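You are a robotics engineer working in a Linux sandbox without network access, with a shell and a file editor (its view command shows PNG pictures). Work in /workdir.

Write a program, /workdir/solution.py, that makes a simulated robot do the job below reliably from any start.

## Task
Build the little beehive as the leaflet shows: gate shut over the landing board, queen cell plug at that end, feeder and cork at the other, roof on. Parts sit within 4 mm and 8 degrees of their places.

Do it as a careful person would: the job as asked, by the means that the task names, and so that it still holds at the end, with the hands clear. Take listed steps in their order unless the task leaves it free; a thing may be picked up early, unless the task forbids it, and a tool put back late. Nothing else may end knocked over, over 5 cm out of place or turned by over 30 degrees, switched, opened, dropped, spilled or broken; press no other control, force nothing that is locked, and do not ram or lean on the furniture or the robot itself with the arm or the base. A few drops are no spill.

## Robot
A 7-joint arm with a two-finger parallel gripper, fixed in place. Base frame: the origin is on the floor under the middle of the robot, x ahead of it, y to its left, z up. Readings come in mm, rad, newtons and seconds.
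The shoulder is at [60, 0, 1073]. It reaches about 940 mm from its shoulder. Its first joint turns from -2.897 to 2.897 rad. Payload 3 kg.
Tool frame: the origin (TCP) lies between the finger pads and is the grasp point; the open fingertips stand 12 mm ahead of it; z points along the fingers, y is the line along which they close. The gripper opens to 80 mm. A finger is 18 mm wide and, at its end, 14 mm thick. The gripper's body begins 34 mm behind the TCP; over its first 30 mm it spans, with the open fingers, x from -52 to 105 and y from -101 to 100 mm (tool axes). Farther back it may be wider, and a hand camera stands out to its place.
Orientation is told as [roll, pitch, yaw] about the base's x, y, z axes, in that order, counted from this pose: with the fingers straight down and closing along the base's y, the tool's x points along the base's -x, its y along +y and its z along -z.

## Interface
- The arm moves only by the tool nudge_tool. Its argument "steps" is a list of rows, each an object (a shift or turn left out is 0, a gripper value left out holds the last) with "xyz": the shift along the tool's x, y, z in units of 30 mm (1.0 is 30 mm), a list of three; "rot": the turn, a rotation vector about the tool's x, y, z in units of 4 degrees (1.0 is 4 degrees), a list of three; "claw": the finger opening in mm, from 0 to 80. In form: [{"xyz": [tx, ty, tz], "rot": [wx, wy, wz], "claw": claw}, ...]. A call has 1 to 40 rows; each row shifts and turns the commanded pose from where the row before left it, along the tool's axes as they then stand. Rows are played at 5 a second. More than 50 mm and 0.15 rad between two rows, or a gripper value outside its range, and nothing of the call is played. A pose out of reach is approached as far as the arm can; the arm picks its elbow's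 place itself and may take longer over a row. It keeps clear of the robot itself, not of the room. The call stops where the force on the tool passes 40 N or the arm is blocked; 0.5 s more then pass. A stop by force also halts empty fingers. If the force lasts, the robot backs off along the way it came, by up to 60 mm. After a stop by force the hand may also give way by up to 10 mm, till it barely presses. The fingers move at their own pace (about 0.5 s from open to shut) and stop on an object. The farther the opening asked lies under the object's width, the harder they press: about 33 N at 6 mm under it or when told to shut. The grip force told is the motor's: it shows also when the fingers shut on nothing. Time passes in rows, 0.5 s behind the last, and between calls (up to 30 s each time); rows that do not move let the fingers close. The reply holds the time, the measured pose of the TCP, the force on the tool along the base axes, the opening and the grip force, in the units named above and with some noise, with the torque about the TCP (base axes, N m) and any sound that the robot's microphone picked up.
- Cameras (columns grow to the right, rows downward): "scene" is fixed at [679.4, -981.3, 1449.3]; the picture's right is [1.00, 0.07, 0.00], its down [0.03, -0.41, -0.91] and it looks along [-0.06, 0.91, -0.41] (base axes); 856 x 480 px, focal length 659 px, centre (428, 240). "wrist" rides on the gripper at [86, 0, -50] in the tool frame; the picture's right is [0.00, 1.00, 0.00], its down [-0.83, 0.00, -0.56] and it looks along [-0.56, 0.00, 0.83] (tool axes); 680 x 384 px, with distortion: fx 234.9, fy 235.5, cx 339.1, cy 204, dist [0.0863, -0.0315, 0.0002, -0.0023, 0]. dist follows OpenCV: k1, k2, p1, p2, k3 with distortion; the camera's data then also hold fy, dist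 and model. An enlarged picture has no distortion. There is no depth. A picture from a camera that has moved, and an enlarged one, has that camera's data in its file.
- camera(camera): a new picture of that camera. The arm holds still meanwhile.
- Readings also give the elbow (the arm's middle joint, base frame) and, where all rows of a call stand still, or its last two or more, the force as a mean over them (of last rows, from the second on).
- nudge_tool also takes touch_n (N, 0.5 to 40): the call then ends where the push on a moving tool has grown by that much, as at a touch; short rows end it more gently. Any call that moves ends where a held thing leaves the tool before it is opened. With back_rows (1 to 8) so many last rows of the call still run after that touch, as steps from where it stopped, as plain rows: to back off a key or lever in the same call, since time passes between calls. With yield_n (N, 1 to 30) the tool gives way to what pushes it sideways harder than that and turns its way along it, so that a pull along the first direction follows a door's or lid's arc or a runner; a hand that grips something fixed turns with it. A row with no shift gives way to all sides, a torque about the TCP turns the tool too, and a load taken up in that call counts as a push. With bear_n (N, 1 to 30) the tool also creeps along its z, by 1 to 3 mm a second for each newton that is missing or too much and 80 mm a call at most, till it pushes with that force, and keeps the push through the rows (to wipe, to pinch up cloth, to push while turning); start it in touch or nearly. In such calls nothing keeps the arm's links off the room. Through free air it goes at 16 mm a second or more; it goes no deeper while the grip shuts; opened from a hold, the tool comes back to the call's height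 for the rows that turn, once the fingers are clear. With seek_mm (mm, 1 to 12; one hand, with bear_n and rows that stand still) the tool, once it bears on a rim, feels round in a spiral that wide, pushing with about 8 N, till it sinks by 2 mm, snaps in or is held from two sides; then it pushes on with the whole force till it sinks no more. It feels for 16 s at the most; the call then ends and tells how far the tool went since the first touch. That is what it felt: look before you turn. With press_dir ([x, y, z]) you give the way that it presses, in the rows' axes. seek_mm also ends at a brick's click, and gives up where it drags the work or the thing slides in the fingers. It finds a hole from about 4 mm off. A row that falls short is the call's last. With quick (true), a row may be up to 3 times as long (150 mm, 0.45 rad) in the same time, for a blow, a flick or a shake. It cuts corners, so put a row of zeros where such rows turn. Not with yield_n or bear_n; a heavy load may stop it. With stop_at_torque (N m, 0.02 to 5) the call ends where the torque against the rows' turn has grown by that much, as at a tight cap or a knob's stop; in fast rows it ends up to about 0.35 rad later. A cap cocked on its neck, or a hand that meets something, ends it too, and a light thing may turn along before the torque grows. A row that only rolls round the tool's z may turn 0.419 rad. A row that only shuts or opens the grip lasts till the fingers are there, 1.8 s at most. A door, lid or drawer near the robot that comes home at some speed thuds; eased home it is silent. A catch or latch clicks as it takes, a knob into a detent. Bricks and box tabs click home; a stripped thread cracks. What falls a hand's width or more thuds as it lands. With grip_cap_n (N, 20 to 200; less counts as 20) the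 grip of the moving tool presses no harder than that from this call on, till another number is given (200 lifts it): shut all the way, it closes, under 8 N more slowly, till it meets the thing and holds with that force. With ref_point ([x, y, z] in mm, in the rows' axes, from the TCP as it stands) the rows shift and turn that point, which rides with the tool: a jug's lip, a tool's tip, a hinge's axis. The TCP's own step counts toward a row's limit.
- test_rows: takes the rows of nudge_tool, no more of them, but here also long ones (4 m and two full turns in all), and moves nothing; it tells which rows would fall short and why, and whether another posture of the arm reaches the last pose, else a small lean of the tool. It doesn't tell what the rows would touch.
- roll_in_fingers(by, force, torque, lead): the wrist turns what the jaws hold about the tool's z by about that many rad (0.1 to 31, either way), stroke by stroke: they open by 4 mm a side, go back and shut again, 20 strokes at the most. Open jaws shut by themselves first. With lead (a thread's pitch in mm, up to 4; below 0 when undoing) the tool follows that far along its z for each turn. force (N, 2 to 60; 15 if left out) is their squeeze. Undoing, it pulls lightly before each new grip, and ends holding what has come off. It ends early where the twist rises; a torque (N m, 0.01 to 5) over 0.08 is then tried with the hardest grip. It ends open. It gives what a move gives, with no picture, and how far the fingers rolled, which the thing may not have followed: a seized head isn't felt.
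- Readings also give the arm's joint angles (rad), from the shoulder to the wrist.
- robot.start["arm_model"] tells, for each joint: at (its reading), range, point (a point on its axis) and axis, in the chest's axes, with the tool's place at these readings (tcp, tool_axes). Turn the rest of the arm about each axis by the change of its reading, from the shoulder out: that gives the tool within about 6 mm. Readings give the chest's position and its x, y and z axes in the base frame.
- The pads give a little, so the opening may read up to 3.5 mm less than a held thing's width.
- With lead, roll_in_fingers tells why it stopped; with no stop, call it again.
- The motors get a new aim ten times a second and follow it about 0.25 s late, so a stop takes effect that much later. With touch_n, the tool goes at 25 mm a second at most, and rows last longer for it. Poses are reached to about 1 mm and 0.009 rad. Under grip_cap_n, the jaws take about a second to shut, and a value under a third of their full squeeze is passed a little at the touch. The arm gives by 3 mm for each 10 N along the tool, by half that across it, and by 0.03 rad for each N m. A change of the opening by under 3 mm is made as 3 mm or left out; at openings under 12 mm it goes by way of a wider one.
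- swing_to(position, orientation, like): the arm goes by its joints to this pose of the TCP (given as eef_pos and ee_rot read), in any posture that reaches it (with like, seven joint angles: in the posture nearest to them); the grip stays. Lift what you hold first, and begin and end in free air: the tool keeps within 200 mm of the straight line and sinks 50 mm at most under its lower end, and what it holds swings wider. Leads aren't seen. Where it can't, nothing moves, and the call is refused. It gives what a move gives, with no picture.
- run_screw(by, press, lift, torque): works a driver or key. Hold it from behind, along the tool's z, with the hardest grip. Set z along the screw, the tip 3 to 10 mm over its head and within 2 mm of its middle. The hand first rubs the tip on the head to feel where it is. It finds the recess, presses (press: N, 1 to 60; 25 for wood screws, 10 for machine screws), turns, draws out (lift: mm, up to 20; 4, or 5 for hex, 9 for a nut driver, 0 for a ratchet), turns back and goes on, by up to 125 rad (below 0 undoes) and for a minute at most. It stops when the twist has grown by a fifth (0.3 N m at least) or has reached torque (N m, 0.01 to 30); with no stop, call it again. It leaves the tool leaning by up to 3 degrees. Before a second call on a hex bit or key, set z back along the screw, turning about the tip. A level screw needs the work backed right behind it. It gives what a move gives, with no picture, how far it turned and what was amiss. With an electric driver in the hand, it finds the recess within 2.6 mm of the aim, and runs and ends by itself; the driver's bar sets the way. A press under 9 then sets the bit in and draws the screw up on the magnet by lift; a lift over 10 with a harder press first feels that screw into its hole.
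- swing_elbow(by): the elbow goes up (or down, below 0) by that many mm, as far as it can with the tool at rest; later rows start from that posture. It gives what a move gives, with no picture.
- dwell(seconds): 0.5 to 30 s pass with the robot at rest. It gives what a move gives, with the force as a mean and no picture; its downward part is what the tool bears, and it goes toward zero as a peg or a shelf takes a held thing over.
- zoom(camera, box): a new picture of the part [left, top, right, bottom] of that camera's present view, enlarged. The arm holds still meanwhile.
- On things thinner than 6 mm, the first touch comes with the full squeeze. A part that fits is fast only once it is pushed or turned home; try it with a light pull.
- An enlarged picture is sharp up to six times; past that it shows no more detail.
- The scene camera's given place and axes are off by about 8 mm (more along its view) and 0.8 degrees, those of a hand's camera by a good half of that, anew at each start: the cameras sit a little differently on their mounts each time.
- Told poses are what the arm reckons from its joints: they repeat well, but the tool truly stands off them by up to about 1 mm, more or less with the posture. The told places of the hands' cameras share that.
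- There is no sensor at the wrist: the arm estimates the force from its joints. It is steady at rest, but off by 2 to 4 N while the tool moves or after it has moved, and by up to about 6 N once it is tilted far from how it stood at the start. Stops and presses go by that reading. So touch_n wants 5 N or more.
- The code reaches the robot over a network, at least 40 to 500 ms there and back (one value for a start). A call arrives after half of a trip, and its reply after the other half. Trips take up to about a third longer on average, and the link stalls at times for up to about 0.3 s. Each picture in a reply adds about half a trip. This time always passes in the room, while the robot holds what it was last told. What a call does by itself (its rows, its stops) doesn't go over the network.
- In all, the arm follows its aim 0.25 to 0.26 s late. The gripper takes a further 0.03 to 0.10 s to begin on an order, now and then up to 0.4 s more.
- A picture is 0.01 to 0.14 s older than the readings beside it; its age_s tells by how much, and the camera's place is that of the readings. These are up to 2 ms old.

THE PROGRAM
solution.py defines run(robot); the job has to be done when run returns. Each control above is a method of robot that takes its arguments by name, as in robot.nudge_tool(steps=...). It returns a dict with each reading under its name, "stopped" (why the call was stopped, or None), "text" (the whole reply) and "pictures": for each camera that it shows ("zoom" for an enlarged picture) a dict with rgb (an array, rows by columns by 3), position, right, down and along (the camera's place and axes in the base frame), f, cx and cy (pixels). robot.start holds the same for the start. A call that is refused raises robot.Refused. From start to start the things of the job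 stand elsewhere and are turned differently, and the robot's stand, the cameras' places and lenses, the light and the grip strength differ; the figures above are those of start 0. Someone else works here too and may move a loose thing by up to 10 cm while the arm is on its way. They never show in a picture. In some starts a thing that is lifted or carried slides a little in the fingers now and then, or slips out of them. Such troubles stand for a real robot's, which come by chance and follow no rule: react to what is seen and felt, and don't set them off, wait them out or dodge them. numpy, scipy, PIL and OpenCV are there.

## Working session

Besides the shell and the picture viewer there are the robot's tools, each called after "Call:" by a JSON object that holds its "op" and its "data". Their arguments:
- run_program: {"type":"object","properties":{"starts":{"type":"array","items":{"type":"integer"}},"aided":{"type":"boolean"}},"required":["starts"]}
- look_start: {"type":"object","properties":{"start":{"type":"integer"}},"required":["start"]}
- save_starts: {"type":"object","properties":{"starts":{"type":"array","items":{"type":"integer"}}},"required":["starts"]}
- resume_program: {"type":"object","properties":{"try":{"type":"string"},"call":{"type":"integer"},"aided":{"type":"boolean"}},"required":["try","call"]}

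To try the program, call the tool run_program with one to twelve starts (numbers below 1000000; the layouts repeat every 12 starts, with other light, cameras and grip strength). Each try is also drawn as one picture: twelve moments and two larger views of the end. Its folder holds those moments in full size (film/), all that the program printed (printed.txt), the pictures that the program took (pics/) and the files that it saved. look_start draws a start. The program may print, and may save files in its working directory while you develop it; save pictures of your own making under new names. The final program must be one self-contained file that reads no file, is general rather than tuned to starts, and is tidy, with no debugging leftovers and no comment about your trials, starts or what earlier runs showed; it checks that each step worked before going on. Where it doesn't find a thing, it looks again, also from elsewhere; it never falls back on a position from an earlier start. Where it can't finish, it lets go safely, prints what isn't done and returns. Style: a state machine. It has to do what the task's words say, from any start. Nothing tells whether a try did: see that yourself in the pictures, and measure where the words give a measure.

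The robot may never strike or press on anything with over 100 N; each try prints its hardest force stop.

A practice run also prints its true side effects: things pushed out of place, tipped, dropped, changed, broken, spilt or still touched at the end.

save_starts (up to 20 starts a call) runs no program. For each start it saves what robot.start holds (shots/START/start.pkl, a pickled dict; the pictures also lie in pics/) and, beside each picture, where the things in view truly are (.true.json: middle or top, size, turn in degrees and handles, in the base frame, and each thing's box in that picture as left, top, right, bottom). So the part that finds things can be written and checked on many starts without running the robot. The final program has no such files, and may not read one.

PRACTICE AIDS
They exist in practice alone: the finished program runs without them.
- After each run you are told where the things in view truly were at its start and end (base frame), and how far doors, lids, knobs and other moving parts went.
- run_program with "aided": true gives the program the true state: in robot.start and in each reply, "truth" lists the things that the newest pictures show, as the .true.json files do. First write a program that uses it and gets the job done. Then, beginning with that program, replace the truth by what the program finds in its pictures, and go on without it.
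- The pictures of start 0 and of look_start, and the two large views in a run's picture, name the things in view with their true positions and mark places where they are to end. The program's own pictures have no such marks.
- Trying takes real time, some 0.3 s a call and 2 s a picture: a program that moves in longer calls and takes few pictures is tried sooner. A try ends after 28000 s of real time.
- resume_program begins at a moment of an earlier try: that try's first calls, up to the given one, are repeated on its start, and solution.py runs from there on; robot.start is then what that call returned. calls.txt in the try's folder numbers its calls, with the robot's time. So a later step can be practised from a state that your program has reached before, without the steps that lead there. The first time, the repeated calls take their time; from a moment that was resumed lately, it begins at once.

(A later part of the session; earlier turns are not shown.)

```bash
cd /workdir; cat src/10_geometry.py src/20_parts.py src/30_arm.py
```

```text
"""Builds the little beehive.

Lengths are in mm, angles in degrees unless a name says otherwise, and poses
are 4x4 matrices.  Every part has a solid model that is fitted to the edges in
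the wrist camera's pictures.  A state machine follows the leaflet's steps and
checks each one in a fresh picture before it goes on.
"""
import dataclasses
import functools
import heapq
import itertools

import cv2
import numpy as np
from scipy.optimize import least_squares
from scipy.spatial.transform import Rotation

# ---------------------------------------------------------------- geometry

UP = np.array([0.0, 0.0, 1.0])


def shift(x=0.0, y=0.0, z=0.0):
    pose = np.eye(4)
    pose[:3, 3] = x, y, z
    return pose


def twist(six):
    """The pose for a shift (mm) and a rotation vector (rad)."""
    pose = shift(*six[:3])
    pose[:3, :3] = Rotation.from_rotvec(six[3:]).as_matrix()
    return pose


def untwist(pose):
    return np.r_[pose[:3, 3], Rotation.from_matrix(pose[:3, :3]).as_rotvec()]


def turn(axis, degrees):
    i, j = {"x": (1, 2), "y": (2, 0), "z": (0, 1)}[axis]
    c, s = np.cos(np.radians(degrees)), np.sin(np.radians(degrees))
    pose = np.eye(4)
    pose[i, i], pose[i, j], pose[j, i], pose[j, j] = c, -s, s, c
    return pose


def inv(pose):
    back = np.eye(4)
    back[:3, :3] = pose[:3, :3].T
    back[:3, 3] = -pose[:3, :3].T @ pose[:3, 3]
    return back


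def apply(pose, points):
    return np.asarray(points, float) @ pose[:3, :3].T + pose[:3, 3]


def unit(vectors):
    return vectors / np.maximum(np.linalg.norm(vectors, axis=-1, keepdims=True), 1e-9)


def heading(vector):
    return np.degrees(np.arctan2(vector[1], vector[0]))


def angle_between(a, b):
    return np.degrees(np.arccos(np.clip(unit(a) @ unit(b), -1, 1)))


def apart(a, b):
    """The distance and the angle between two poses."""
    six = untwist(inv(a) @ b)
    return np.linalg.norm(six[:3]), np.degrees(np.linalg.norm(six[3:]))


def blend(a, b, share):
    """The pose on the straight way from a to b."""
    return a @ twist(untwist(inv(a) @ b) * share)


def raised(pose, height):
    return shift(z=height) @ pose


def levelled(pose):
    """The upright pose with the same place and heading."""
    return shift(*pose[:3, 3]) @ turn("z", heading(pose[:3, 0]))


class Prism:
    """A convex outline drawn out along z."""

    def __init__(self, outline, bottom, top, paint):
        self.outline, self.paint = np.array(outline, float), paint
        self.bottom, self.top = bottom, top
        self.round = len(outline) > 4
        along = unit(np.roll(self.outline, -1, 0) - self.outline)
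        sides = np.c_[along[:, 1], -along[:, 0], np.zeros(len(along))]
        self.normals = np.vstack([sides, -UP, UP])
        self.offsets = np.r_[(sides[:, :2] * self.outline).sum(1), -bottom, top]

    def edges(self):
        """Yields the two ends, the two faces' normals and whether the edge is only a limb."""
        for k, here in enumerate(self.outline):
            there = self.outline[(k + 1) % len(self.outline)]
            side = self.normals[k]
            yield np.r_[here, self.bottom], np.r_[there, self.bottom], side, -UP, False
            yield np.r_[here, self.top], np.r_[there, self.top], side, UP, False
            before = self.normals[(k - 1) % len(self.outline)]
            yield np.r_[here, self.bottom], np.r_[here, self.top], side, before, self.round

    def faces(self, spacing):
        """Yields points spread over the faces, clear of the edges, each with its normal."""
        low, high = np.r_[self.outline.min(0), self.bottom], np.r_[self.outline.max(0), self.top]
        counts = np.maximum(np.round((high - low) / spacing), 1)
        grid = [a + (b - a) * (np.arange(n) + 0.5) / n for a, b, n in zip(low, high, counts)]
        for x, y in itertools.product(*grid[:2]):
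            if (self.normals[:-2, :2] @ (x, y) < self.offsets[:-2] - 0.9).all():
                yield np.r_[x, y, self.bottom, -UP]
                yield np.r_[x, y, self.top, UP]
        for k in range(0, len(self.outline), 3 if self.round else 1):
            here, there = self.outline[k], self.outline[(k + 1) % len(self.outline)]
            count = max(1, round(np.linalg.norm(there - here) / spacing))
            for share, z in itertools.product((np.arange(count) + 0.5) / count, grid[2]):
                yield np.r_[here + share * (there - here), z, self.normals[k]]

    def distance(self, points):
        """A lower bound of the distance from the points; negative inside."""
        return (points @ self.normals.T - self.offsets).max(1)

    def hides(self, points, eye):
        """Which points have this solid between them and the eye."""
        start = points @ self.normals.T - self.offsets + 0.15
        slope = (self.normals @ eye - self.offsets + 0.15) - start
        slope[abs(slope) < 1e-9] = 1e-9
        cross = -start / slope
        enter = np.where(slope < 0, cross, 0).max(1)
        leave = np.where(slope > 0, cross, 1).min(1)
        return enter < leave


def box(x, y, z, paint=None):
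    """A box from three ranges; a single number is a width about zero."""
    (x0, x1), (y0, y1), (z0, z1) = (sorted(r) if np.ndim(r) else (-r / 2, r / 2) for r in (x, y, z))
    return Prism([(x0, y0), (x1, y0), (x1, y1), (x0, y1)], z0, z1, paint)


def disc(diameter, z, paint=None, x=0.0, y=0.0):
    around = np.linspace(0, 2 * np.pi, 24, endpoint=False)
    return Prism(np.c_[np.cos(around), np.sin(around)] * diameter / 2 + (x, y), *z, paint)


class Shape:
    """A union of prisms, with points along its outer edges, round its marks and over its skin."""

    def __init__(self, solids, paint=None, marks=(), spacing=2.5):
        self.solids, self.marks = solids, marks
        rows = []
        for solid in list(solids) + list(marks):
            for a, b, first, second, limb in solid.edges():
                if solid in marks:
                    if second[2] < 1:
                        continue
                    first = UP
                count = max(1, int(round(np.linalg.norm(b - a) / spacing)))
                for share in (np.arange(count) + 0.5) / count:
                    rows.append(np.r_[a + share * (b - a), unit(b - a), first, second, limb])
        rows = np.array(rows)
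        points, first, second = rows[:, :3], rows[:, 6:9], rows[:, 9:12]
        is_mark = (first == second).all(1)
        outer = np.ones(len(rows), bool)
        for probe in (first + second, first - 0.5 * second, second - 0.5 * first):
            outer &= self.distance(points + 0.1 * probe) > 0
        rows = rows[outer | is_mark]
        self.points, self.tangents = rows[:, :3], rows[:, 3:6]
        self.first, self.second, self.limb = rows[:, 6:9], rows[:, 9:12], rows[:, 12] > 0
        self.low, self.high = self.points.min(0), self.points.max(0)
        self.middle = (self.low + self.high) / 2
        self.radius = np.linalg.norm(self.points - self.middle, axis=1).max()
        faces = [(row, solid.paint or paint) for solid in solids for row in solid.faces(3 * spacing)]
        rows = np.array([row for row, _ in faces])
        outer = self.distance(rows[:, :3] + 0.1 * rows[:, 3:]) > 0
        for mark in marks:
            outer &= mark.distance(rows[:, :3]) > 1
        self.skin, self.normals = rows[outer, :3], rows[outer, 3:]
        self.paints = np.array([name for _, name in faces])[outer]
        self.cloud = np.vstack([self.points[::2], self.skin])

    def distance(self, points):
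        return np.min([solid.distance(points) for solid in self.solids], axis=0)

    def hides(self, points, eye):
        hidden = np.zeros(len(points), bool)
        rays = points - eye
        nearest = np.clip(rays @ (self.middle - eye) / (rays * rays).sum(1), 0, 1)
        near = np.linalg.norm(eye + nearest[:, None] * rays - self.middle, axis=1) < self.radius + 2
        if near.any():
            hidden[near] = np.any([solid.hides(points[near], eye) for solid in self.solids], axis=0)
        return hidden

    def facing(self, eye):
        """Which edge points can show from the eye, if nothing is in between."""
        rays = eye - self.points
        first, second = (rays * self.first).sum(1) > 0, (rays * self.second).sum(1) > 0
        return np.where(self.limb, first != second, first | second)



def separation(a, a_pose, b, b_pose, limit):
    """How far two shapes are apart, up to the limit; negative where they overlap."""
    relative = inv(b_pose) @ a_pose
    if np.linalg.norm(apply(relative, a.middle) - b.middle) < a.radius + b.radius + limit:
        for points, shape in ((apply(relative, a.cloud), b), (apply(inv(relative), b.cloud), a)):
            near = points[((points > shape.low - max(limit, 0)) & (points < shape.high + max(limit, 0))).all(1)]
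            if len(near):
                limit = min(limit, shape.distance(near).min())
    return limit

# ---------------------------------------------------------------- the kit

SIGNS = (1, -1)
RACKED, PEGS = ("side", "blue", "entrance", "frame"), ("plug", "cork")
SMALL = ("stand", *PEGS)
FLOOR_TOP, SIDE_TOP, POST_TOP, BLOCK_TOP = 24.0, 124.0, 152.0, 30.0


def hive_shape():
    solids = [box(162, 178.2, (14, FLOOR_TOP)), box(100, (-119, -89.3), (16, FLOOR_TOP), "yellow")]
    post = [((57.3, 81), (65.3, 89.1)), ((72.3, 81), (59.3, 65.3)),
            ((51.3, 59.75), (59.3, 67.8)), ((51.3, 57.3), (80.3, 89.1))]
    for a, b, (x, y) in itertools.product(SIGNS, SIGNS, post):
        solids.append(box(np.multiply(x, a), np.multiply(y, b), (FLOOR_TOP, POST_TOP)))
    return Shape(solids, "pine")


def side_shape():
    ends = [-64.45] + [y + side for y in (-45, -15, 15, 45) for side in (-5.9, 5.9)] + [64.45]
    teeth = [box(ends[k:k + 2], 10.8, (90, 99.8)) for k in range(0, 10, 2)]
    return Shape([box(128.9, 10.8, (0, 90))] + teeth, "green")


def entrance_shape():
    solids = [box(112.9, 10.8, (14, 127.9))]
    for a in SIGNS:
        solids += [box((13 * a, 56.45 * a), 10.8, (0, 14)),
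                   box((18.8 * a, 26 * a), (-11.9, -5.4), (0, 55.7), "metal"),
                   box((13 * a, 26 * a), (-14.6, -11.9), (0, 55.7), "metal")]
    return Shape(solids, "yellow", spacing=2)


def frame_shape():
    bars = [box((49 * a, 55 * a), 14, (0, 75)) for a in SIGNS]
    return Shape(bars + [box(110, 13.9, (75, 83.8)), box(142, 9.8, (76, 83.8)),
                         box(98, 14, (0, 6)), box(98, 3, (6, 75), "wax")], "pine")


def feeder_shape():
    solids = [box(95, 15, (0, 2))]
    for a in SIGNS:
        solids += [box(99.4, (7.5 * a, 9.7 * a), (0, 83.8)), box((47.5 * a, 49.7 * a), 15, (0, 83.8)),
                   box((49.7 * a, 70.9 * a), 9.8, (76, 83.8))]
    return Shape(solids, "red")


def cover_shape():
    lips = [box((72.6 * a, 80.6 * a), 57.1, (0, 8)) for a in SIGNS]
    return Shape(lips + [box(161.2, 57.1, (8, 15.8))], "oak", [disc(12, (8, 15.8))])


def roof_shape():
    solids = [box(181, 197, (24, 27.8), "metal"), box(69.6, 15.6, (27.8, 52), "teak")]
    for a in SIGNS:
        solids += [box((83.5 * a, 90.5 * a), 197, (0, 24)), box(167, (91.5 * a, 98.5 * a), (0, 24))]
    return Shape(solids, "rust", spacing=3)


def stand_shape():
    screws = [disc(6.3, (0, 21.5), x=15 * a, y=9 * b) for a in SIGNS for b in SIGNS]
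    return Shape([box(50, (3.3 * a, 15 * a), (0, 21.5)) for a in SIGNS], "pine", screws, spacing=2)


def block_shape():
    holes = [disc(12.5, (0, 29.8), x=30 * a) for a in SIGNS]
    screws = [disc(6.3, (0, 29.8), x=52 * a, y=10.8 * a) for a in SIGNS]
    return Shape([box(120, 36, (0, 29.8))], "pine", holes + screws)


SHAPES = {
    "hive": hive_shape(),
    "side": side_shape(),
    "entrance": entrance_shape(),
    "blue": Shape([box(112.9, 10.8, (0, 127.9))], "blue"),
    "gate": Shape([box(35.9, 5, (0, 89.8)), box(15.8, (-17.6, -2.5), (68, 87.7), "teak")], "metal", spacing=1.5),
    "frame": frame_shape(),
    "feeder": feeder_shape(),
    "cover": cover_shape(),
    "plug": Shape([disc(20, (0, 13.8)), disc(11, (-9.7, 0)), disc(8.2, (-24, -9.7), "wax")], "yellow", spacing=1.5),
    "cork": Shape([disc(21, (0, 11.8)), disc(11, (-10, 0))], "cork", spacing=1.5),
    "roof": roof_shape(),
    "stand": stand_shape(),
    "block": block_shape(),
    "rack": Shape([box(84, 80, (0, 22))], "pine", spacing=4),
    "leaflet": Shape([box(420, 2, (0, 306))], "metal", spacing=5),
}


def laid(kind, axis="x", degrees=0):
    """The pose of a thing that is tipped over like this and rests on the plane z = 0."""
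    return raised(turn(axis, degrees), -apply(turn(axis, degrees), SHAPES[kind].points)[:, 2].min())


# How things stand on the table, and how else they may be met.
STANCES = {kind: np.eye(4) for kind in SHAPES}
STANCES.update(gate=laid("gate", "x", 77.5), plug=laid("plug", "x", 90), cork=laid("cork", "x", 90),
               leaflet=laid("leaflet", "x", -30))
RESTS = {kind: [stance] for kind, stance in STANCES.items()}
RESTS["gate"] += [laid("gate", "x", 100), laid("gate", "x", -90), np.eye(4)]
LEANS = {"gate": 3, "plug": 0.3, "cork": 0.3, "leaflet": 1, "side": 0.5, "entrance": 0.5, "blue": 0.5, "frame": 0.5}


def finger_solids(gap, margin=0.0):
    steps = ((0, 14.4, -6, 12, 18), (8, 18, -10, -6, 19), (10, 20.2, -14, -10, 19), (11, 22.3, -18, -14, 20),
             (11, 25.5, -34, -18, 22))
    return [box(width + 2 * margin, np.multiply((gap / 2 + inner - margin, gap / 2 + outer + margin), a),
                (back - margin, front + margin))
            for a in SIGNS for inner, outer, back, front, width in steps]


@functools.lru_cache(None)
def hand_shape(gap):
    """The gripper in the tool frame, with its camera and the wrist behind it."""
    solids = [box(38, 202, (-64, -34)), box(58, 204, (-115, -64)), box((-53, -29), 26, (-81, -43)),
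              box((70, 106), 26, (-84, -49)), box((28, 70), 12, (-100, -68)), disc(104, (-260, -115))]
    return Shape(solids + finger_solids(gap), spacing=4)


@functools.lru_cache(None)
def blind_shape(gap):
    """What the gripper hides from its own camera."""
    return Shape([box(42, 204, (-64, -32))] + finger_solids(gap, 1.5), spacing=20)
# ---------------------------------------------------------------- the arm

DOWN = turn("y", 180)
UPPER_ARM, FOREARM, WRIST_OFFSET, HAND_LENGTH, LINK_RADIUS = 326.6, 392.8, 88.0, 207.0, 62.0
FINGERTIP = 12.0
MAX_ROWS = 40


class Setback(Exception):
    """A step did not work out and has to be begun again."""


def tool_pose(reply):
    return shift(*reply["eef_pos"]) @ twist(
        np.r_[0, 0, 0, Rotation.from_euler("xyz", reply["ee_rot"]).as_rotvec()]) @ DOWN


def rows_through(start, poses):
    rows = []
    for a, b in zip([start] + poses, poses):
        step = untwist(inv(a) @ b)
        rows.append({"xyz": (step[:3] / 30).tolist(), "rot": (np.degrees(step[3:]) / 4).tolist()})
    return rows


def divide(start, poses, step, angle=7.5):
    """The way through the poses in steps no longer than given."""
    way = []
    for a, b in zip([start] + poses, poses):
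        distance, rotation = apart(a, b)
        count = int(np.ceil(max(distance / step, rotation / angle) - 1e-6))
        way += [blend(a, b, (k + 1) / count) for k in range(count)]
    return way or poses[-1:]


class Arm:
    """Moves the tool through poses in the base frame and keeps the latest readings."""

    def __init__(self, robot):
        self.robot = robot
        self.shoulder = np.add(robot.start["chest position"], robot.start["arm_model"]["point"][0])
        self.note(robot.start)
        self.aim = self.pose

    def note(self, reply):
        self.pose = tool_pose(reply)
        self.gap = reply["finger_gap"]
        self.force = np.array(reply["ft_force"])
        self.stopped = reply["stopped"]

    def follow(self, way, rest=0, **options):
        """Plays one row for each pose; tells whether the tool got to the last."""
        way = way + way[-1:] * rest
        for first in range(0, len(way), MAX_ROWS):
            part = way[first:first + MAX_ROWS]
            start = self.aim
            self.note(self.robot.nudge_tool(steps=rows_through(start, part), **options))
            distance, rotation = apart(self.pose, part[-1])
            if self.stopped or distance > 5 or rotation > 2:
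                nearest = min(divide(start, part, 0.25 if self.stopped else 50, 1),
                              key=lambda pose: np.linalg.norm(pose[:3, 3] - self.pose[:3, 3]))
                log("  off", self.polar(part[-1]), six(inv(part[-1]) @ self.pose), self.stretch(part[-1]))
                distance, rotation = apart(self.pose, nearest)
                self.aim = nearest if self.stopped and distance < 1.5 and rotation < 1 else self.pose
                return False
            self.aim = part[-1]
        return True

    def move(self, *poses, speed=150, rest=0, **options):
        """Goes straight from pose to pose."""
        return self.follow(divide(self.aim, list(poses), speed / 5), rest, **options)

    def go(self, *poses, **options):
        """A move that has to arrive."""
        if not self.move(*poses, **options):
            raise Setback(f"the arm did not arrive ({self.stopped or 'out of reach'})")

    def feel(self, pose, force=6, speed=20):
        """Goes straight towards the pose until something is touched."""
        length = apart(self.aim, pose)[0]
        near = blend(self.aim, pose, max(0, 1 - 9 / max(length, 1)))
        way = divide(self.aim, [near], speed / 5) if length > 9 else []
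        return self.follow(way + divide(near, [pose], 1.5), touch_n=force)

    def fingers(self, opening, **options):
        self.note(self.robot.nudge_tool(steps=[{"claw": float(np.clip(opening, 0, 80))}], **options))

    def wrist(self, pose):
        """Where the forearm ends when the tool has this pose."""
        axis = pose[:3, 2]
        flange = pose[:3, 3] - HAND_LENGTH * axis - self.shoulder
        return self.shoulder + flange - WRIST_OFFSET * unit(flange - (flange @ axis) * axis)

    def stretch(self, pose):
        """How many mm the arm has to spare at the pose, and how far its last joint is from its limits."""
        return UPPER_ARM + FOREARM - np.linalg.norm(self.wrist(pose) - self.shoulder), 164 - abs(self.polar(pose)[5] - 45)

    def forearm(self, pose):
        """Points along the middle of the forearm, with the elbow up."""
        line = self.wrist(pose) - self.shoulder
        length = min(np.linalg.norm(line), UPPER_ARM + FOREARM)
        ahead = (length ** 2 + UPPER_ARM ** 2 - FOREARM ** 2) / (2 * length)
        elbow = ahead * unit(line) + np.sqrt(max(UPPER_ARM ** 2 - ahead ** 2, 0)) * unit(np.cross(line, np.cross(UP, line)))
        return self.shoulder + np.linspace(line, elbow, 10)

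    def polar(self, pose):
        """Bearing, radius, height, the lean in the frame of that bearing, and the roll about the tool."""
        offset = pose[:3, 3] - self.shoulder
        bearing = heading(offset)
        local = turn("z", -bearing) @ pose
        axis = np.cross(-UP, local[:3, 2])
        lean = unit(axis) * np.radians(angle_between(-UP, local[:3, 2]))
        roll = heading((inv(twist(np.r_[0, 0, 0, lean])) @ local @ DOWN)[:3, 0])
        return np.array([bearing, np.hypot(*offset[:2]), pose[2, 3], lean[0], lean[1], (roll + 135) % 360 - 135])

    def from_polar(self, values):
        bearing, radius, height, lean_x, lean_y, roll = values
        return (shift(*self.shoulder[:2]) @ turn("z", bearing) @ shift(radius, 0, height)
                @ twist([0, 0, 0, lean_x, lean_y, 0]) @ turn("z", roll) @ DOWN)

    def within_reach(self, pose, spare=12):
        """The pose, drawn in towards the robot as far as it has to be."""
        values = self.polar(pose)
        while self.stretch(self.from_polar(values))[0] < spare and values[1] > 300:
            values[1] -= 5
        return self.from_polar(values)

    def arc(self, start, goal):
        """Poses on a way round the shoulder that keeps the last joint within its range."""
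        a, b = self.polar(start), self.polar(goal)
        change = b - a
        length = np.linalg.norm([np.radians(change[0]) * (a[1] + b[1]) / 2, change[1], change[2]])
        count = int(np.ceil(max(length / 130, abs(change[5]) / 35, np.linalg.norm(change[3:5]) / 0.4, 1e-6)))
        return [self.within_reach(self.from_polar(a + change * k / count), 6) for k in range(1, count)] + [goal]

    def can_follow(self, poses):
        """Asks the robot whether it would reach the poses, one after the other."""
        try:
            reply = self.robot.test_rows(steps=rows_through(self.aim, poses[:MAX_ROWS]))
        except self.robot.Refused:
            return False
        return "would fall short" not in reply
```

```bash
cd /workdir; cat src/70_plan.py
```

```text
# ---------------------------------------------------------------- grips and places


@dataclasses.dataclass(eq=False)
class Hold:
    """A way to grip a part: the tool's pose in the part's frame, before and after the fingers shut."""
    pose: np.ndarray
    width: float
    opening: float
    cost: float = 0.0
    approach: np.ndarray = None

    def __post_init__(self):
        if self.approach is None:
            self.approach = self.pose


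def pinches(point, width, opening, yaws=(0, 180), tilt=0, cost=0.0):
    """Grips from above that close along y, or along x for a yaw of 90; the hand leans by the tilt."""
    lean = turn("z", yaws[0]) @ turn("y", tilt) @ turn("z", -yaws[0])
    return [Hold(shift(*point) @ lean @ turn("z", yaw) @ DOWN, width, opening, cost) for yaw in yaws]


def lowest_corner(tilt):
    """How far the fingers' lowest corner lies from the TCP when the hand leans: towards the lean, and down."""
    sin, cos = np.sin(np.radians(abs(tilt))), np.cos(np.radians(tilt))
    return 9 * cos - FINGERTIP * sin, FINGERTIP * cos + 9 * sin


def top_holds(top, depth, width, opening, tilts=(0, -15, 15, -30, 30), offsets=(0,)):
    """Grips on the top edge of an upright part, whose lowest corner is the depth below it."""
    holds = []
    for tilt, offset in itertools.product(tilts, offsets):
        point = offset, 0, top - depth + lowest_corner(tilt)[1]
        holds += pinches(point, width, opening, tilt=tilt, cost=abs(tilt) / 8 + abs(offset) / 12)
    return holds


def tipping_holds():
    """Grips for a feeder beyond upright reach: the far finger tips it into the leaning hand."""
    holds = []
    for hold, side, (tip, lean) in itertools.product(top_holds(83.8, 22, 20, 80, (0, -15, 15), (0, -30, 30)), SIGNS,
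                                                     ((8, 10), (13, 18), (14, 23), (14, 28))):
        tipped = shift(y=9.7 * side) @ turn("x", -tip * side) @ shift(y=-9.7 * side) @ shift(*hold.pose[:3, 3])
        approach = tipped @ turn("x", (tip - lean) * side) @ shift(*-hold.pose[:3, 3]) @ hold.pose
        holds.append(Hold(hold.pose, 20, 80, hold.cost + 4 + lean / 4, approach))
    return holds


def gate_holds():
    """Grips on the knob; across the top, clear of the wall behind the rails; and lower down, for moving it aside."""
    holds = pinches((0, -7.5, 93.5), 20, 36, cost=6)
    for tilt, point in ((0, (-13.2, 88)), (9, (-13.2, 89)), (-15, (-13.5, 88)), (-30, (-15, 87)), (-45, (-19.5, 79)),
                        (-55, (-19.5, 79))):
        holds += pinches((0, *point), 16, 34, ACROSS, tilt, abs(tilt) / 15)
    for tilt in (32, 39, 46, 51):
        ahead, depth = lowest_corner(tilt)
        holds += pinches((0, -3 - ahead, 83 - 5.5 / np.tan(np.radians(tilt)) + depth), 36, 52, ACROSS, tilt)
    for along, lean in itertools.product((68, 45, 20), (-30, -15, 0, 15, 30, 45)):
        lift = max(2, (1.8 + lowest_corner(lean)[1] - apply(STANCES["gate"], [0, 0, along])[2]) / STANCES["gate"][2, 1])
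        holds += pinches((0, lift, along), 36, 52, ACROSS, 77.5 + lean, 1 + lift / 5)
    return holds


ACROSS, ALL_ROUND = (90, 270), tuple(range(0, 360, 30))


def peg_holds(width):
    """Grips on a peg's head: from above as it stands; aslant as it lies, to stand it up; or just to move it aside."""
    holds = pinches((0, 0, 14.5), width, width + 14, ALL_ROUND)
    holds += [hold for tilt in (41, 47, 53) for hold in pinches((0, 6.8, 14), width, width + 14, ACROSS, tilt)]
    for skew, lean in itertools.product((0, -14, 14, -28, 28), (0, 20, 40)):
        ahead, depth = lowest_corner(lean)
        lying = turn("x", -90) @ shift(y=-7) @ turn("z", skew)
        holds += [Hold(lying @ hold.pose, width + abs(skew) / 12, width + 16, 3 + abs(skew) / 7 + lean / 20)
                  for hold in pinches((0, -ahead if lean else 0, depth - 8), width, width, ACROSS, lean)]
    return holds


HOLDS = {
    "side": top_holds(99.8, 14, 11, 30),
    "entrance": top_holds(127.9, 28, 11, 30),
    "blue": top_holds(127.9, 28, 11, 30),
    "gate": gate_holds(),
    "frame": top_holds(83.8, 12, 14, 30),
    "feeder": top_holds(83.8, 13, 20, 40, offsets=(0, -25, 25)) + tipping_holds(),
    "cover": top_holds(15.8, 10.8, 57, 73, (0, -15, 15), (0, -25, 25, -45, 45)),
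    "plug": peg_holds(20) + [Hold(turn("x", -90) @ hold.pose, 42, 56, 8) for hold in pinches((0, 7, 4.5), 42, 56)],
    "cork": peg_holds(21),
    "roof": top_holds(52, 20.5, 16, 40, (0, -12, 12)),
}
SHELVES = [("cover", (0, 0, 16), (80, 100)), *[("roof", (0, 54 * a, 28), (65, 90, 115)) for a in SIGNS],
           *[("roof", (64 * a, 0, 28), (0,)) for a in SIGNS]]
SYMMETRY = {"entrance": (0,), "gate": (0,), "plug": ALL_ROUND, "cork": ALL_ROUND}


@dataclasses.dataclass(eq=False)
class Berth:
    """Where a part is let go: a pose on its anchor, or in the room if there is none.

    The part is lined up by sight at each of the stops, which are heights over that pose, to within the
    tolerance.  It then goes down until it rests, or is let go there in the air if it is to drop.
    Above the last stop it may come in at a slant along its y axis.
    """
    anchor: Body
    place: np.ndarray
    stops: tuple
    tolerance: float = 0.45
    drop: bool = False
    opening: float = 10.0
    room: float = 1.5
    force: float = 6.0
    slant: float = 0.0
    price: float = 0.0

    @property
    def pose(self):
        return self.anchor.pose @ self.place if self.anchor else self.place

    def over(self, height):
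        return raised(self.pose, height) @ shift(y=self.slant * max(0, height - self.stops[-1]))

    def turns(self, yaws):
        return [dataclasses.replace(self, place=self.place @ turn("z", yaw)) for yaw in yaws]


def standoff(tool, distance=70):
    """A pose on the hand's way down to the tool pose."""
    return shift(*distance * unit(UP - tool[:3, 2])) @ tool


class Planner:
    """Chooses grips that suit both where a part is and where it is to go."""

    def __init__(self, scene):
        self.scene, self.arm = scene, scene.arm

    def strain(self, tool):
        """How awkward the pose is for the arm; infinite if it is out of reach."""
        spare, roll = self.arm.stretch(tool)
        if spare < 4 or roll < 4 or tool[2, 2] > -0.4:
            return np.inf
        return 12 / spare + 15 / roll + (angle_between(tool[:3, 2], -UP) / 45) ** 2

    def pick_cost(self, part, pose, hold):
        tool = pose @ hold.approach
        cost = self.strain(tool) + hold.cost
        if cost == np.inf or self.strain(standoff(tool)) == np.inf:
            return np.inf
        hand = hand_shape(round(hold.opening))
        if apply(tool, hand.points)[:, 2].min() < self.scene.table + 0.8:
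            return np.inf
        room = 25
        for distance in (0, 15, 40, 70):
            room = self.scene.room_for(hand, standoff(tool, distance), [part], room)
            if room < 2 or separation(hand, standoff(tool, distance), part.shape, pose, 2) < 1:
                return np.inf
        return cost + 8 / room if self.scene.room_for_forearm(tool, [part]) > 5 else np.inf

    def place_cost(self, part, berth, hold):
        tool = berth.pose @ hold.pose
        cost = self.strain(tool) + self.strain(raised(tool, berth.stops[0]))
        if cost == np.inf:
            return np.inf
        hand = hand_shape(round(hold.width + berth.opening))
        if apply(tool, hand.points)[:, 2].min() < self.scene.table + 0.8:
            return np.inf
        room = self.scene.room_for(hand, tool, [part])
        if room < berth.room or self.scene.room_for_forearm(tool, [part]) < 5:
            return np.inf
        return cost + 8 / max(room, 3) + berth.price + self.blindness(berth, tool)

    def blindness(self, berth, tool):
        """A price for lining up where the camera can hardly see the anchor."""
        if berth.anchor is None:
            return 0.0
        eye = (raised(tool, berth.stops[-1]) @ self.scene.camera.seat)[:3, 3]
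        mouth = berth.pose[:3, 3] + berth.stops[-1] * UP
        hidden = berth.anchor.shape.hides(apply(inv(berth.anchor.pose), [mouth]), apply(inv(berth.anchor.pose), eye))
        return 6.0 * hidden[0]

    def playable(self, pick, place):
        """Whether the robot itself agrees that it can make the moves."""
        way = [self.arm.aim]
        for tool in (pick, place):
            high = self.arm.within_reach(raised(tool, 120), 6)
            way += self.arm.arc(way[-1], high) + [tool, high]
        return self.arm.can_follow(way[1:])

    def stages(self, part):
        """Free places where the part can be set down to be gripped anew: on the table, or on a loose flat part."""
        scene = self.scene
        stance = shift(*-apply(STANCES[part.kind], part.shape.middle)[:2]) @ STANCES[part.kind]
        near = (self.arm.aim @ part.pose if part.held else part.pose)[:3, 3]
        places = [shift(*spot) @ turn("z", yaw) for spot in scene.free_spots(near, 26) for yaw in range(0, 360, 30)]
        if part.kind == "gate":
            places = [body.pose @ shift(*spot) @ turn("z", yaw + 180 * half) for kind, spot, yaws in SHELVES
                      for body in scene.every(kind) for yaw in yaws for half in (0, 1)] + places
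        for place in places:
            if self.arm.polar(place)[1] < 790 and scene.room_for(part.shape, raised(place @ stance, 10), [part], 9) > 7:
                yield Berth(None, place @ stance, (25,), tolerance=1.5, opening=14, room=1.2, force=5)

    def direct(self, part, picks, berths):
        """The ways from the picks straight to the berths, the best first."""
        ways = [(cost + self.place_cost(part, berth, hold), hold, berth) for hold, cost in picks for berth in berths]
        return sorted((way for way in ways if way[0] < np.inf), key=lambda way: way[0])

    def staged(self, part, picks, berths):
        """The ways from the picks to stages from where the berths can be served, the best first."""
        onward = {}
        for cost, hold, _ in self.direct(part, [(hold, 0) for hold in HOLDS[part.kind] if hold.approach is hold.pose], berths):
            onward.setdefault(hold, cost)
        ways = []
        for stage in self.stages(part):
            rest = min([cost + self.pick_cost(part, stage.pose, hold) for hold, cost in onward.items()] + [np.inf])
            if rest < np.inf:
                ways += [(cost + rest, hold, stage) for cost, hold, _ in self.direct(part, picks[:12], [stage])[:1]]
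            if len(ways) >= 12:
                break
        return sorted(ways, key=lambda way: way[0])

    def route(self, part, berths, may_stage=True):
        """The grip and the berth or stage for the part's next move, or None."""
        picks = [(hold, self.pick_cost(part, part.pose, hold)) for hold in HOLDS[part.kind]]
        picks = sorted((pick for pick in picks if pick[1] < np.inf), key=lambda pick: pick[1])
        upright = [pick for pick in picks if pick[0].approach is pick[0].pose]
        for choose, among in ((self.direct, upright), (self.staged, picks))[:1 + may_stage]:
            for _, hold, berth in choose(part, among, berths)[:6] if among else ():
                if self.playable(part.pose @ hold.approach, berth.pose @ hold.pose):
                    return hold, berth
        return None

    def reroute(self, part, width, berths):
        """The berth or stage that suits the grip that the held part now has, or None."""
        picks = [(Hold(inv(part.pose), width, width), 0)]
        ways = self.direct(part, picks, berths) or self.staged(part, picks, berths)
        return ways[0][2] if ways else None

    def slides(self, part, berths, step=10.0):
        """First strokes of free ways over the table to where the part can be gripped, the best first; a peg rolls."""
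        scene, axes = self.scene, step * levelled(part.pose)[:3, :2]
        holds = HOLDS[part.kind]
        if part.kind in ("roof", "cover"):
            holds = {hold for _, hold, _ in self.direct(part, [(hold, 0) for hold in holds], berths)}
        least_depth = min(scene.depth_in_kit(part.middle) - 1, -30)
        farthest = max(np.hypot(*(part.middle - self.arm.shoulder)[:2]) + 6, 740)

        @functools.lru_cache(None)
        def room(cell):
            middle = part.middle + axes @ cell
            if np.hypot(*(middle - self.arm.shoulder)[:2]) > farthest or scene.depth_in_kit(middle) < least_depth:
                return -np.inf
            return scene.room_for(part.shape, shift(*axes @ cell) @ part.pose, [part], 8)

        def first_stroke(path):
            least = min(map(room, path)) - 1
            return axes @ next(cell for cell in path[::-1] if cell == path[1] or all(
                room(tuple(spot)) > least for spot in np.linspace((0, 0), cell, 12)))

        queue, seen, found = [(0.0, [(0, 0)])], set(), []
        while queue and queue[0][0] < min([450] + [25 * total for total, _ in found]):
            length, path = heapq.heappop(queue)
            if path[-1] in seen:
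                continue
            seen.add(path[-1])
            cost = min([self.pick_cost(part, shift(*axes @ path[-1]) @ part.pose, hold) for hold in holds] + [np.inf])
            if cost < np.inf and length:
                found.append((cost + length / 25, path))
            for move in itertools.product((-1, 0, 1), (0,) if part.kind in PEGS else (-1, 0, 1)):
                cell = path[-1][0] + move[0], path[-1][1] + move[1]
                if cell not in seen and room(cell) > min(room((0, 0)), 0) - 1:
                    heapq.heappush(queue, (length + step * np.hypot(*move) + 3 * (8 - room(cell)), path + [cell]))
        return [first_stroke(path) for _, path in sorted(found)[:6]]

    def dragging(self, part, stroke):
        """Where the shut fingertips are to press on the part's top, and how far to draw it from there, or None."""
        face = part.shape.solids[-1 if part.kind == "cover" else 0]
        upward = part.shape.normals @ part.pose[2, :3] > 0.9
        spots = apply(part.pose, part.shape.skin[upward & (face.distance(part.shape.skin) < 0.1)])
        middle, inward = spots.mean(0), unit((self.arm.shoulder - part.middle) * (1, 1, 0))
        if part.kind in PEGS:
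            middle = apply(part.pose, 7 * UP) + 10 * UP - 6 * unit(stroke)
        spans = ((spots - middle) @ inward).max(), ((spots - middle) @ unit(stroke)).max()
        leans = [(lean, 0) for lean in range(0, 50, 5)] + list(itertools.product((15, 28), range(45, 360, 45)))
        options = []
        for ahead in (spans[0] - 50, spans[0] - 30) if part.kind == "roof" else (0,):
            point = middle + ahead * inward
            way = unit(stroke) * min(np.linalg.norm(stroke) * 1.15, max(32, 1.6 * (spans[1] - ahead)))
            for (lean, side), roll in itertools.product(leans, range(-90, 181, 15)):
                tool = turn("z", heading(-inward) + side) @ turn("y", -lean) @ turn("z", roll - side) @ DOWN
                tool = shift(*point - (FINGERTIP * tool[:3, 2] * (1, 1, 0))) @ tool
                tool = raised(tool, point[2] - apply(tool, hand_shape(0).points)[:, 2].min())
                strain = max(self.strain(tool), self.strain(shift(*way) @ tool), self.strain(standoff(tool, 40)))
                options.append((strain + abs(roll) / 400 + lean / 15 + ahead / 40, tool, way))
        for strain, tool, way in sorted(options, key=lambda option: option[0]):
            if strain < np.inf and all(self.scene.room_for(hand_shape(0), pose, [part], 5) > 4
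                                       for pose in (tool, shift(*way) @ tool, standoff(tool, 40))):
                return tool, way
        return None
```

```bash
cd /workdir; cat src/80_build.py
```

```text
# ---------------------------------------------------------------- the leaflet's steps


@dataclasses.dataclass
class Step:
    """A part and its place: on the hive, between its side walls, or on an earlier step's part."""
    name: str
    kind: str
    on: str
    place: np.ndarray
    berth: dict
    aside: tuple = (0, 0)


WALL = dict(stops=(148, 132), tolerance=0.55)
HUNG = dict(stops=(110, 15), opening=3.4, room=-1.5, force=5)
PEG = dict(stops=(50, 14), tolerance=0.25, force=8)
STEPS = [
    Step("first side wall", "side", "hive", shift(66, 0, FLOOR_TOP) @ turn("z", 90), WALL),
    Step("second side wall", "side", "hive", shift(-66, 0, FLOOR_TOP) @ turn("z", 90), WALL),
    Step("entrance wall", "entrance", "hive", shift(0, -74, FLOOR_TOP), WALL),
    Step("blue wall", "blue", "hive", shift(0, 74, FLOOR_TOP), WALL),
    Step("gate", "gate", "entrance wall", shift(y=-8.65), {}),
    Step("first frame", "frame", "walls", shift(0, -45, 38), dict(stops=(100, 8), tolerance=0.6, opening=4.4, room=0, force=5), (14.5, 10)),
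    Step("second frame", "frame", "walls", shift(0, -15, 38), HUNG),
    Step("third frame", "frame", "walls", shift(0, 15, 38), HUNG),
    Step("feeder", "feeder", "walls", shift(0, 45, 38), dict(stops=(95, 8), opening=4.4, room=-0.5, drop=True), (-11, 17.5)),
    Step("first cover", "cover", "walls", shift(0, -29.9, 116), dict(stops=(55, 8), opening=4.4, room=0, drop=True), (17, 4.5)),
    Step("second cover", "cover", "walls", shift(0, 29.3, 116), dict(stops=(45, 6), opening=4.4, room=0, drop=True), (-8.5, 16.5)),
    Step("queen cell plug", "plug", "first cover", shift(z=16), PEG),
    Step("cork", "cork", "second cover", shift(z=16), PEG),
    Step("roof", "roof", "hive", shift(z=128), dict(stops=(50,), tolerance=1.0)),
]

IN_HAND = spread(1.0, 0.35, 1.0, 0.35, 1.2, 0.35)
SLID_IN_HAND = spread(6, 0.4, 6, 0.4, 8, 0.4)
SEARCH_PATTERN = [(0, 0), (0, 0), (0.7, 0), (-0.7, 0), (0, 0.7), (0, -0.7), (0, 0), (1.2, 1.2), (-1.2, -1.2), (1.2, -1.2), (-1.2, 1.2)]
MOST_SETBACKS = 8


def misplacement(body, pose, goal):
    """How far the body's middle is from where the goal has it, and by how many degrees it is turned."""
    offset = apply(inv(goal) @ pose, body.shape.middle) - body.shape.middle
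    if SYMMETRY.get(body.kind) is ALL_ROUND:
        return offset, angle_between(pose[:3, 2], goal[:3, 2])
    return offset, min(apart(pose, goal @ turn("z", yaw))[1] for yaw in SYMMETRY.get(body.kind, (0, 180)))


class Builder:
    """The state machine.  Each state is a method that returns the next one."""

    def __init__(self, robot):
        self.scene = Scene(robot)
        self.arm, self.planner = self.scene.arm, Planner(self.scene)
        self.built = {}
        self.step = self.part = self.hold = self.grip = self.berth = None
        self.hand_views = []
        self.setbacks = self.moves = 0

    def run(self, state=None):
        state = state or self.survey
        while state:
            try:
                log("STATE", state.__name__, self.step and self.step.name)
                state = state()
            except (Setback, self.arm.robot.Refused) as trouble:
                log("SETBACK", trouble)
                self.setbacks += 1
                self.trouble = str(trouble)
                state = None if state == self.give_up else self.recover if self.setbacks <= MOST_SETBACKS else self.give_up

    # -- where things belong

    @property
    def hive(self):
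        return self.scene.one("hive")

    def seat(self, step):
        """The body that the step's part goes onto, and the part's pose in that body's frame."""
        if step.on == "walls":
            first, second = (apply(inv(self.hive.pose) @ self.built[name].pose, 95 * UP)
                             for name in ("first side wall", "second side wall"))
            return self.hive, shift(*(first + second)[:2] / 2) @ turn("z", heading(first - second)) @ step.place
        return self.built.get(step.on, self.hive), step.place

    def berths(self):
        """Where the part may be let go.  The gate slides along its wall into the rails, and drops the rest of the way."""
        step, part = self.step, self.part
        anchor, place = self.seat(step)
        upright = (part.pose[2, 2] > 0.9) if not part.held else (abs(part.pose[2, 2]) > 0.93)
        if part.kind == "gate":
            return [Berth(anchor, place @ shift(0, 0.6, height), (135 - height, 60 - height), drop=True, room=0.5,
                          force=5, slant=-0.05, price=height / 10) for height in (9, 46.3, 47.5)]
        if part.kind in PEGS and not upright:
            return Berth(anchor, raised(place, 4.5), (45, 24), 0.35, drop=True, opening=6, room=1).turns(range(0, 360, 15))
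        return Berth(anchor, place @ shift(0, *step.aside), **step.berth).turns(SYMMETRY.get(part.kind, (0, 180)))

    # -- states

    def survey(self):
        self.scene.survey()
        return self.choose

    def choose(self):
        """Takes the leaflet's next step and the nearest loose part for it."""
        checkpoint(self)
        self.step = next((step for step in STEPS if step.name not in self.built), None)
        self.part, self.setbacks, self.moves = None, 0, 0
        return self.locate if self.step else self.finish

    def locate(self):
        """Makes sure that a part for the step is known; one that may lie in many ways gets a close look."""
        scene, kind = self.scene, self.step.kind
        if self.part is None:
            loose = [body for body in scene.every(kind) if body not in self.built.values()]
            if not loose:
                self.arm.fingers(80)
                scene.take_stock(scene.sweep(turned=-6 if self.setbacks % 2 else 4))
                raise Setback(f"the {self.step.name} was not in sight")
            self.part = min(loose, key=self.effort)
        if kind in ("gate", *PEGS):
            self.arm.fingers(80)
            views = scene.views_of(self.part, (-45, 45), 200, 35)
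            self.sight(self.part, views)
        return self.plan

    def effort(self, body):
        """Orders loose parts of one kind: those that can be gripped as they lie first, then the nearer."""
        blocked = all(self.planner.pick_cost(body, body.pose, hold) == np.inf for hold in HOLDS[body.kind])
        return blocked, np.linalg.norm(body.middle - self.arm.shoulder)

    def plan(self):
        self.moves += 1
        if self.moves > 12:
            raise Setback(f"the {self.step.name} does not get to its place")
        route = self.planner.route(self.part, self.berths(), self.part.kind != "roof")
        if route:
            self.hold, self.berth = route
            log("  route hold", six(self.hold.approach), "tool polar", self.arm.polar(self.part.pose @ self.hold.approach),
                "berth", self.berth.anchor and self.berth.anchor.kind, self.arm.polar(self.berth.pose @ self.hold.pose))
            return self.grasp
        if self.part.kind in ("roof", "cover") or (self.part.kind in ("gate", *PEGS) and self.part.pose[2, 1] > 0.9):
            return self.drag
        raise Setback(f"there is no grip on the {self.step.name}")

    def sight(self, body, views, distance=3, angle=3):
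        """Fits a resting body to new pictures, as it rested before or as it may have tilted."""
        before, lean = body.pose, LEANS.get(body.kind, 0.1)
        if body.kind not in RACKED:
            body.put(self.scene.rested(body))
        fit_either(body, views, self.scene.bodies, spread(distance, distance, 0.4, *[min(lean, 0.7)] * 2, angle),
                   spread(distance, distance, 2.5, *[max(lean, 2)] * 2, angle))
        merit = merit_of(body, views, self.scene.bodies)
        log("  sight", body.kind, round(merit, 2), six(inv(before) @ body.pose))
        overlay(views[-1], self.scene.bodies, "sight_" + body.kind)
        if merit < FOUND:
            body.put(before)
            raise Setback(f"the {body.kind} is not where it was")

    def grasp(self):
        """Looks at the part once more from just above it, grips it and lifts it."""
        scene, arm, part, hold = self.scene, self.arm, self.part, self.hold
        arm.fingers(hold.opening)
        scene.travel(standoff(part.pose @ hold.approach))
        for _ in range(3):
            before = part.pose
            self.sight(part, [scene.shoot(part)])
            if max(apart(before, part.pose)) < 3:
                break
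            if self.planner.pick_cost(part, part.pose, hold) == np.inf:
                return self.plan
            arm.go(standoff(part.pose @ hold.approach), rest=1)
        tool = part.pose @ hold.approach
        arm.go(standoff(tool, 28))
        if not arm.feel(tool, 8, 25):
            arm.move(standoff(tool))
            raise Setback(f"the fingers met something at the {self.step.name}")
        arm.fingers(0)
        log("  gap", arm.gap)
        if not -4.5 < arm.gap - hold.width < 2.5:
            arm.fingers(hold.opening)
            arm.move(standoff(tool))
            raise Setback(f"the fingers missed the {self.step.name}")
        self.hive.riders = [body for body in self.hive.riders if body is not part]
        self.grip = part.pose = inv(hold.pose)
        self.hand_views = []
        part.held = True
        arm.go(raised(tool, 35), speed=60)
        return self.carry

    def still_held(self):
        if self.arm.gap < self.hold.width - 6:
            self.part.pose, self.part.held = self.arm.pose @ self.part.pose, False
            raise Setback(f"the {self.step.name} slipped out of the fingers")

    def tool_for(self, height, offset=(0, 0)):
        return shift(*offset) @ self.berth.over(height) @ inv(self.part.pose)

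    def carry(self):
        self.still_held()
        self.scene.travel(self.tool_for(self.berth.stops[0]))
        return self.insert

    def sight_in_hand(self, view):
        """Fits the held part to the picture, as it was gripped or as it may have slid since."""
        part, bodies = self.part, self.scene.bodies
        part.pose = self.grip
        if fit_either(part, [view], bodies, IN_HAND, SLID_IN_HAND):
            log("  SLID")
            self.grip, self.hand_views = part.pose, []
        self.hand_views = self.hand_views[:2] + [view]
        settle({part: IN_HAND}, self.hand_views, bodies)
        return edge_share(part, [view], bodies)

    def line_up(self, height, offset):
        """Brings the held part over its berth, by pictures that show both."""
        scene, part, berth = self.scene, self.part, self.berth
        for share in (1, 0.8, 0.6, 0.6, 0.6):
            self.arm.go(blend(self.arm.aim, self.tool_for(height, offset), share), speed=90, rest=1)
            self.still_held()
            if part.kind == "roof":
                return
            mouth = Body(part.kind, raised(berth.pose, berth.stops[-1] - 10))
            view = scene.shoot(part, mouth, margin=30)
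            merit = self.sight_in_hand(view)
            moved, seen = np.zeros(6), 0
            if berth.anchor:
                start = berth.anchor.pose
                seen = fit(berth.anchor, [view], scene.bodies, on_table(1.5, 0.7))
                moved = six(inv(start) @ berth.anchor.pose)
            error = inv(self.tool_for(height, offset) @ part.pose) @ view.tool @ part.pose
            points = part.shape.points[part.shape.points[:, 2] < part.shape.low[2] + 5] if berth.anchor else part.shape.points
            miss = abs(apply(error, points) - points)[:, :2].max()
            log("  line", height, "miss %.2f" % miss, six(error), "merit %.2f" % merit, "grip", six(part.pose @ self.hold.pose), "anchor %.2f" % seen, moved[[0, 1, 5]])
            overlay(view, scene.bodies, "line_" + part.kind)
            if miss < (berth.tolerance if height == berth.stops[-1] else 2):
                return

    def insert(self):
        """Lines the part up and feels its way down; where it catches, tries again a little to the side."""
        arm, berth = self.arm, self.berth
        for height in berth.stops[:-1]:
            self.line_up(height, (0, 0))
        for offset in SEARCH_PATTERN:
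            self.line_up(berth.stops[-1], offset)
            start = arm.aim
            end = raised(start, self.tool_for(0 if berth.drop else -3)[2, 3] - start[2, 3])
            for force in (berth.force, berth.force + 5):
                arm.feel(end, force, 25)
                self.still_held()
                height = arm.pose[2, 3] - self.tool_for(0)[2, 3]
                log("  down", offset, "height %.1f" % height, arm.force)
                if height < 2.5:
                    return self.release
                if height > berth.stops[-1] - 8:
                    break
            arm.go(start, speed=60)
        raise Setback(f"the {self.step.name} does not go in")

    def release(self):
        arm, part, berth = self.arm, self.part, self.berth
        arm.fingers(self.hold.width + berth.opening)
        part.pose, part.held = berth.pose, False
        arm.go(raised(arm.aim, 25), speed=50)
        arm.go(self.arm.within_reach(raised(arm.aim, 45), 4), rest=1)
        return self.check if berth.anchor else self.locate

    def measure(self):
        """Looks at the part on the hive from two sides; tells how far it is from its place."""
        scene, part, hive = self.scene, self.part, self.hive
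        self.arm.fingers(80)
        roll = self.arm.polar(self.arm.aim)[5]
        rolls = (np.clip(roll, -80, 170), np.clip(roll, -80, 170) + (75 if roll < 45 else -75))
        views = []
        for roll in rolls:
            scene.travel(scene.viewpoint(part.middle, roll, 220, 8))
            views.append(scene.shoot(part, hive if part.shape.radius > 40 else part, margin=10 if part.shape.radius > 40 else 60))
        anchor, place = self.seat(self.step)
        guesses = [part.pose, anchor.pose @ place, anchor.pose @ place @ shift(0, self.step.aside[0], min(self.step.aside[1], 10))]
        if part.kind == "cover":
            guesses.append(anchor.pose @ place @ shift(0, self.step.aside[0] + 28, 8) @ turn("x", -16) @ shift(0, -28, -8))
        part.pose = guesses[1]
        before = hive.pose
        seen = fit(hive, views, scene.bodies, on_table(2, 1))
        results = []
        for guess in guesses:
            part.pose = hive.pose @ inv(before) @ guess
            fit_either(part, views, scene.bodies, spread(1.5, 1.5, 1.5, 0.3, 0.3, 1), spread(2, 2, 3, 3, 3, 2))
            results.append((merit_of(part, views, scene.bodies), part.pose))
        merit, part.pose = max(results, key=lambda result: result[0])
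        anchor, place = self.seat(self.step)
        offset, angle = misplacement(part, part.pose, anchor.pose @ place)
        log("  measure hive %.2f" % seen, six(inv(before) @ hive.pose)[[0, 1, 5]], np.round([m for m, _ in results], 2), offset, round(angle, 1))
        for k, view in enumerate(views):
            overlay(view, scene.bodies, "check%d_%s" % (k, part.kind))
        if merit < 0.5:
            raise Setback(f"the {self.step.name} is not at its place")
        return offset, angle

    def check(self):
        """Accepts the step, or chooses how to set the part right."""
        offset, angle = self.measure()
        leeway = 1.4 if self.moves > 2 else 1
        if np.linalg.norm(offset) < 2.6 * leeway and angle < 4.5 * leeway:
            self.built[self.step.name] = self.part
            self.hive.riders.append(self.part)
            return self.choose
        self.moves += 1
        if self.moves > 12:
            raise Setback(f"the {self.step.name} does not get to its place")
        if self.step.on == "walls" and np.linalg.norm(offset) < 30:
            return self.shove
        if np.linalg.norm(offset[:2]) < 2 and offset[2] < 14 and angle < 5:
            return self.press
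        return self.locate

    def shove(self):
        """Pushes a part along the side walls, with the sides of the open fingers, until it is home."""
        scene, arm, part = self.scene, self.arm, self.part
        anchor, place = self.seat(self.step)
        goal = anchor.pose @ place
        points = apply(inv(goal) @ part.pose, part.shape.cloud)
        way = -np.sign(apply(inv(goal) @ part.pose, part.shape.middle)[1])
        tips = (135.5 if self.step.name == "second cover" else 126) - place[2, 3]
        points = points[(points[:, 2] > tips) & (abs(points[:, 0]) < 45)]
        if not len(points):
            return self.locate
        start = (points[:, 1] * way).min() - 13
        end = (apply(np.eye(4), part.shape.points)[:, 1] * way).min() - 9 + 0.7
        tools = [[goal @ shift(0, y * way, tips + FINGERTIP) @ turn("z", yaw) @ DOWN for y in (start, end, end - 4)] for yaw in ACROSS]
        start, end, back = min(tools, key=lambda poses: self.planner.strain(poses[0]))
        arm.fingers(44)
        scene.travel(raised(start, 50))
        scene.shoot(part)
        arm.go(raised(start, 22))
        if arm.feel(start, 6, 25):
            arm.feel(end, 10, 12)
            log("  shoved", arm.force, six(inv(end) @ arm.pose))
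            arm.move(back, speed=30)
        arm.go(raised(arm.aim, 60))
        return self.check

    def press(self):
        """Presses a part home with the shut fingers."""
        scene, arm, part = self.scene, self.arm, self.part
        point = apply(part.pose, [0, -11 if part.kind == "gate" else 0, part.shape.high[2]])
        yaws = ACROSS if part.kind == "gate" else ALL_ROUND
        tools = [shift(*point + FINGERTIP * UP) @ turn("z", heading(self.hive.pose[:3, 0]) + yaw) @ DOWN for yaw in yaws]
        tool = min(tools, key=lambda pose: self.planner.strain(pose) - scene.room_for(hand_shape(0), raised(pose, -8), [part]) / 5)
        arm.fingers(0)
        scene.travel(raised(tool, 45))
        arm.go(raised(tool, 6))
        arm.feel(raised(tool, -22), 20, 15)
        log("  pressed", arm.force, six(inv(tool) @ arm.pose))
        arm.go(raised(tool, 60))
        return self.check

    def drag(self):
        """Draws a flat part that is out of reach, or too near to others, over the table by its top."""
        scene, arm, part = self.scene, self.arm, self.part
        choices = (self.planner.dragging(part, stroke) for stroke in self.planner.slides(part, self.berths()))
        tool, stroke = next(filter(None, choices), (None, None))
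        if tool is None:
            raise Setback(f"there is no grip on the {self.step.name}")
        log("  drag", arm.polar(tool), stroke)
        arm.fingers(0)
        scene.travel(standoff(tool, 40))
        before = part.pose
        self.sight(part, [scene.shoot(part)])
        if max(apart(before, part.pose)) > 8:
            return self.plan
        arm.go(raised(tool, 8))
        arm.feel(raised(tool, -6), 5, 15)
        down = (inv(arm.aim)[:3, :3] @ -UP).tolist()
        arm.follow([arm.aim] * 4 + divide(arm.aim, [shift(*stroke) @ arm.aim], 6), bear_n=7 if part.kind in PEGS else 10, press_dir=down)
        arm.aim = arm.pose
        arm.move(raised(arm.aim, 20))
        arm.move(standoff(arm.aim, 50))
        start = part.pose
        part.pose = shift(*stroke * (0.5 if part.kind in PEGS else 0.85)) @ part.pose
        arm.fingers(80)
        self.sight(part, scene.views_of(part, (0,), 240, 40), 10, 5)
        log("  dragged", (part.pose - start)[:3, 3], six(inv(start) @ part.pose)[3:])
        return self.plan

    def recover(self):
        """Gets the hand clear and finds the part anew."""
        scene, arm, part = self.scene, self.arm, self.part
        if scene.load:
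            self.still_held()
            arm.move(scene.lifted(arm.aim, CRUISE), speed=60)
            self.berth = self.planner.reroute(part, self.hold.width, self.berths())
            if not self.berth:
                raise Setback(f"there is no place to set the {self.step.name} down")
            return self.carry
        arm.move(arm.within_reach(scene.lifted(arm.aim, CRUISE), 4), speed=100)
        if not self.step:
            return self.survey
        if part:
            scene.refind(part)
            log("  refound", part.middle, part.pose[:3, 2])
        return self.locate

    def finish(self):
        self.arm.move(self.arm.within_reach(self.scene.lifted(self.arm.aim, CRUISE + 80)))
        print("The hive is built.")

    def give_up(self):
        print("Not done:", ", ".join(step.name for step in STEPS if step.name not in self.built), "-", self.trouble)


def run(robot):
    Builder(robot).run()
```

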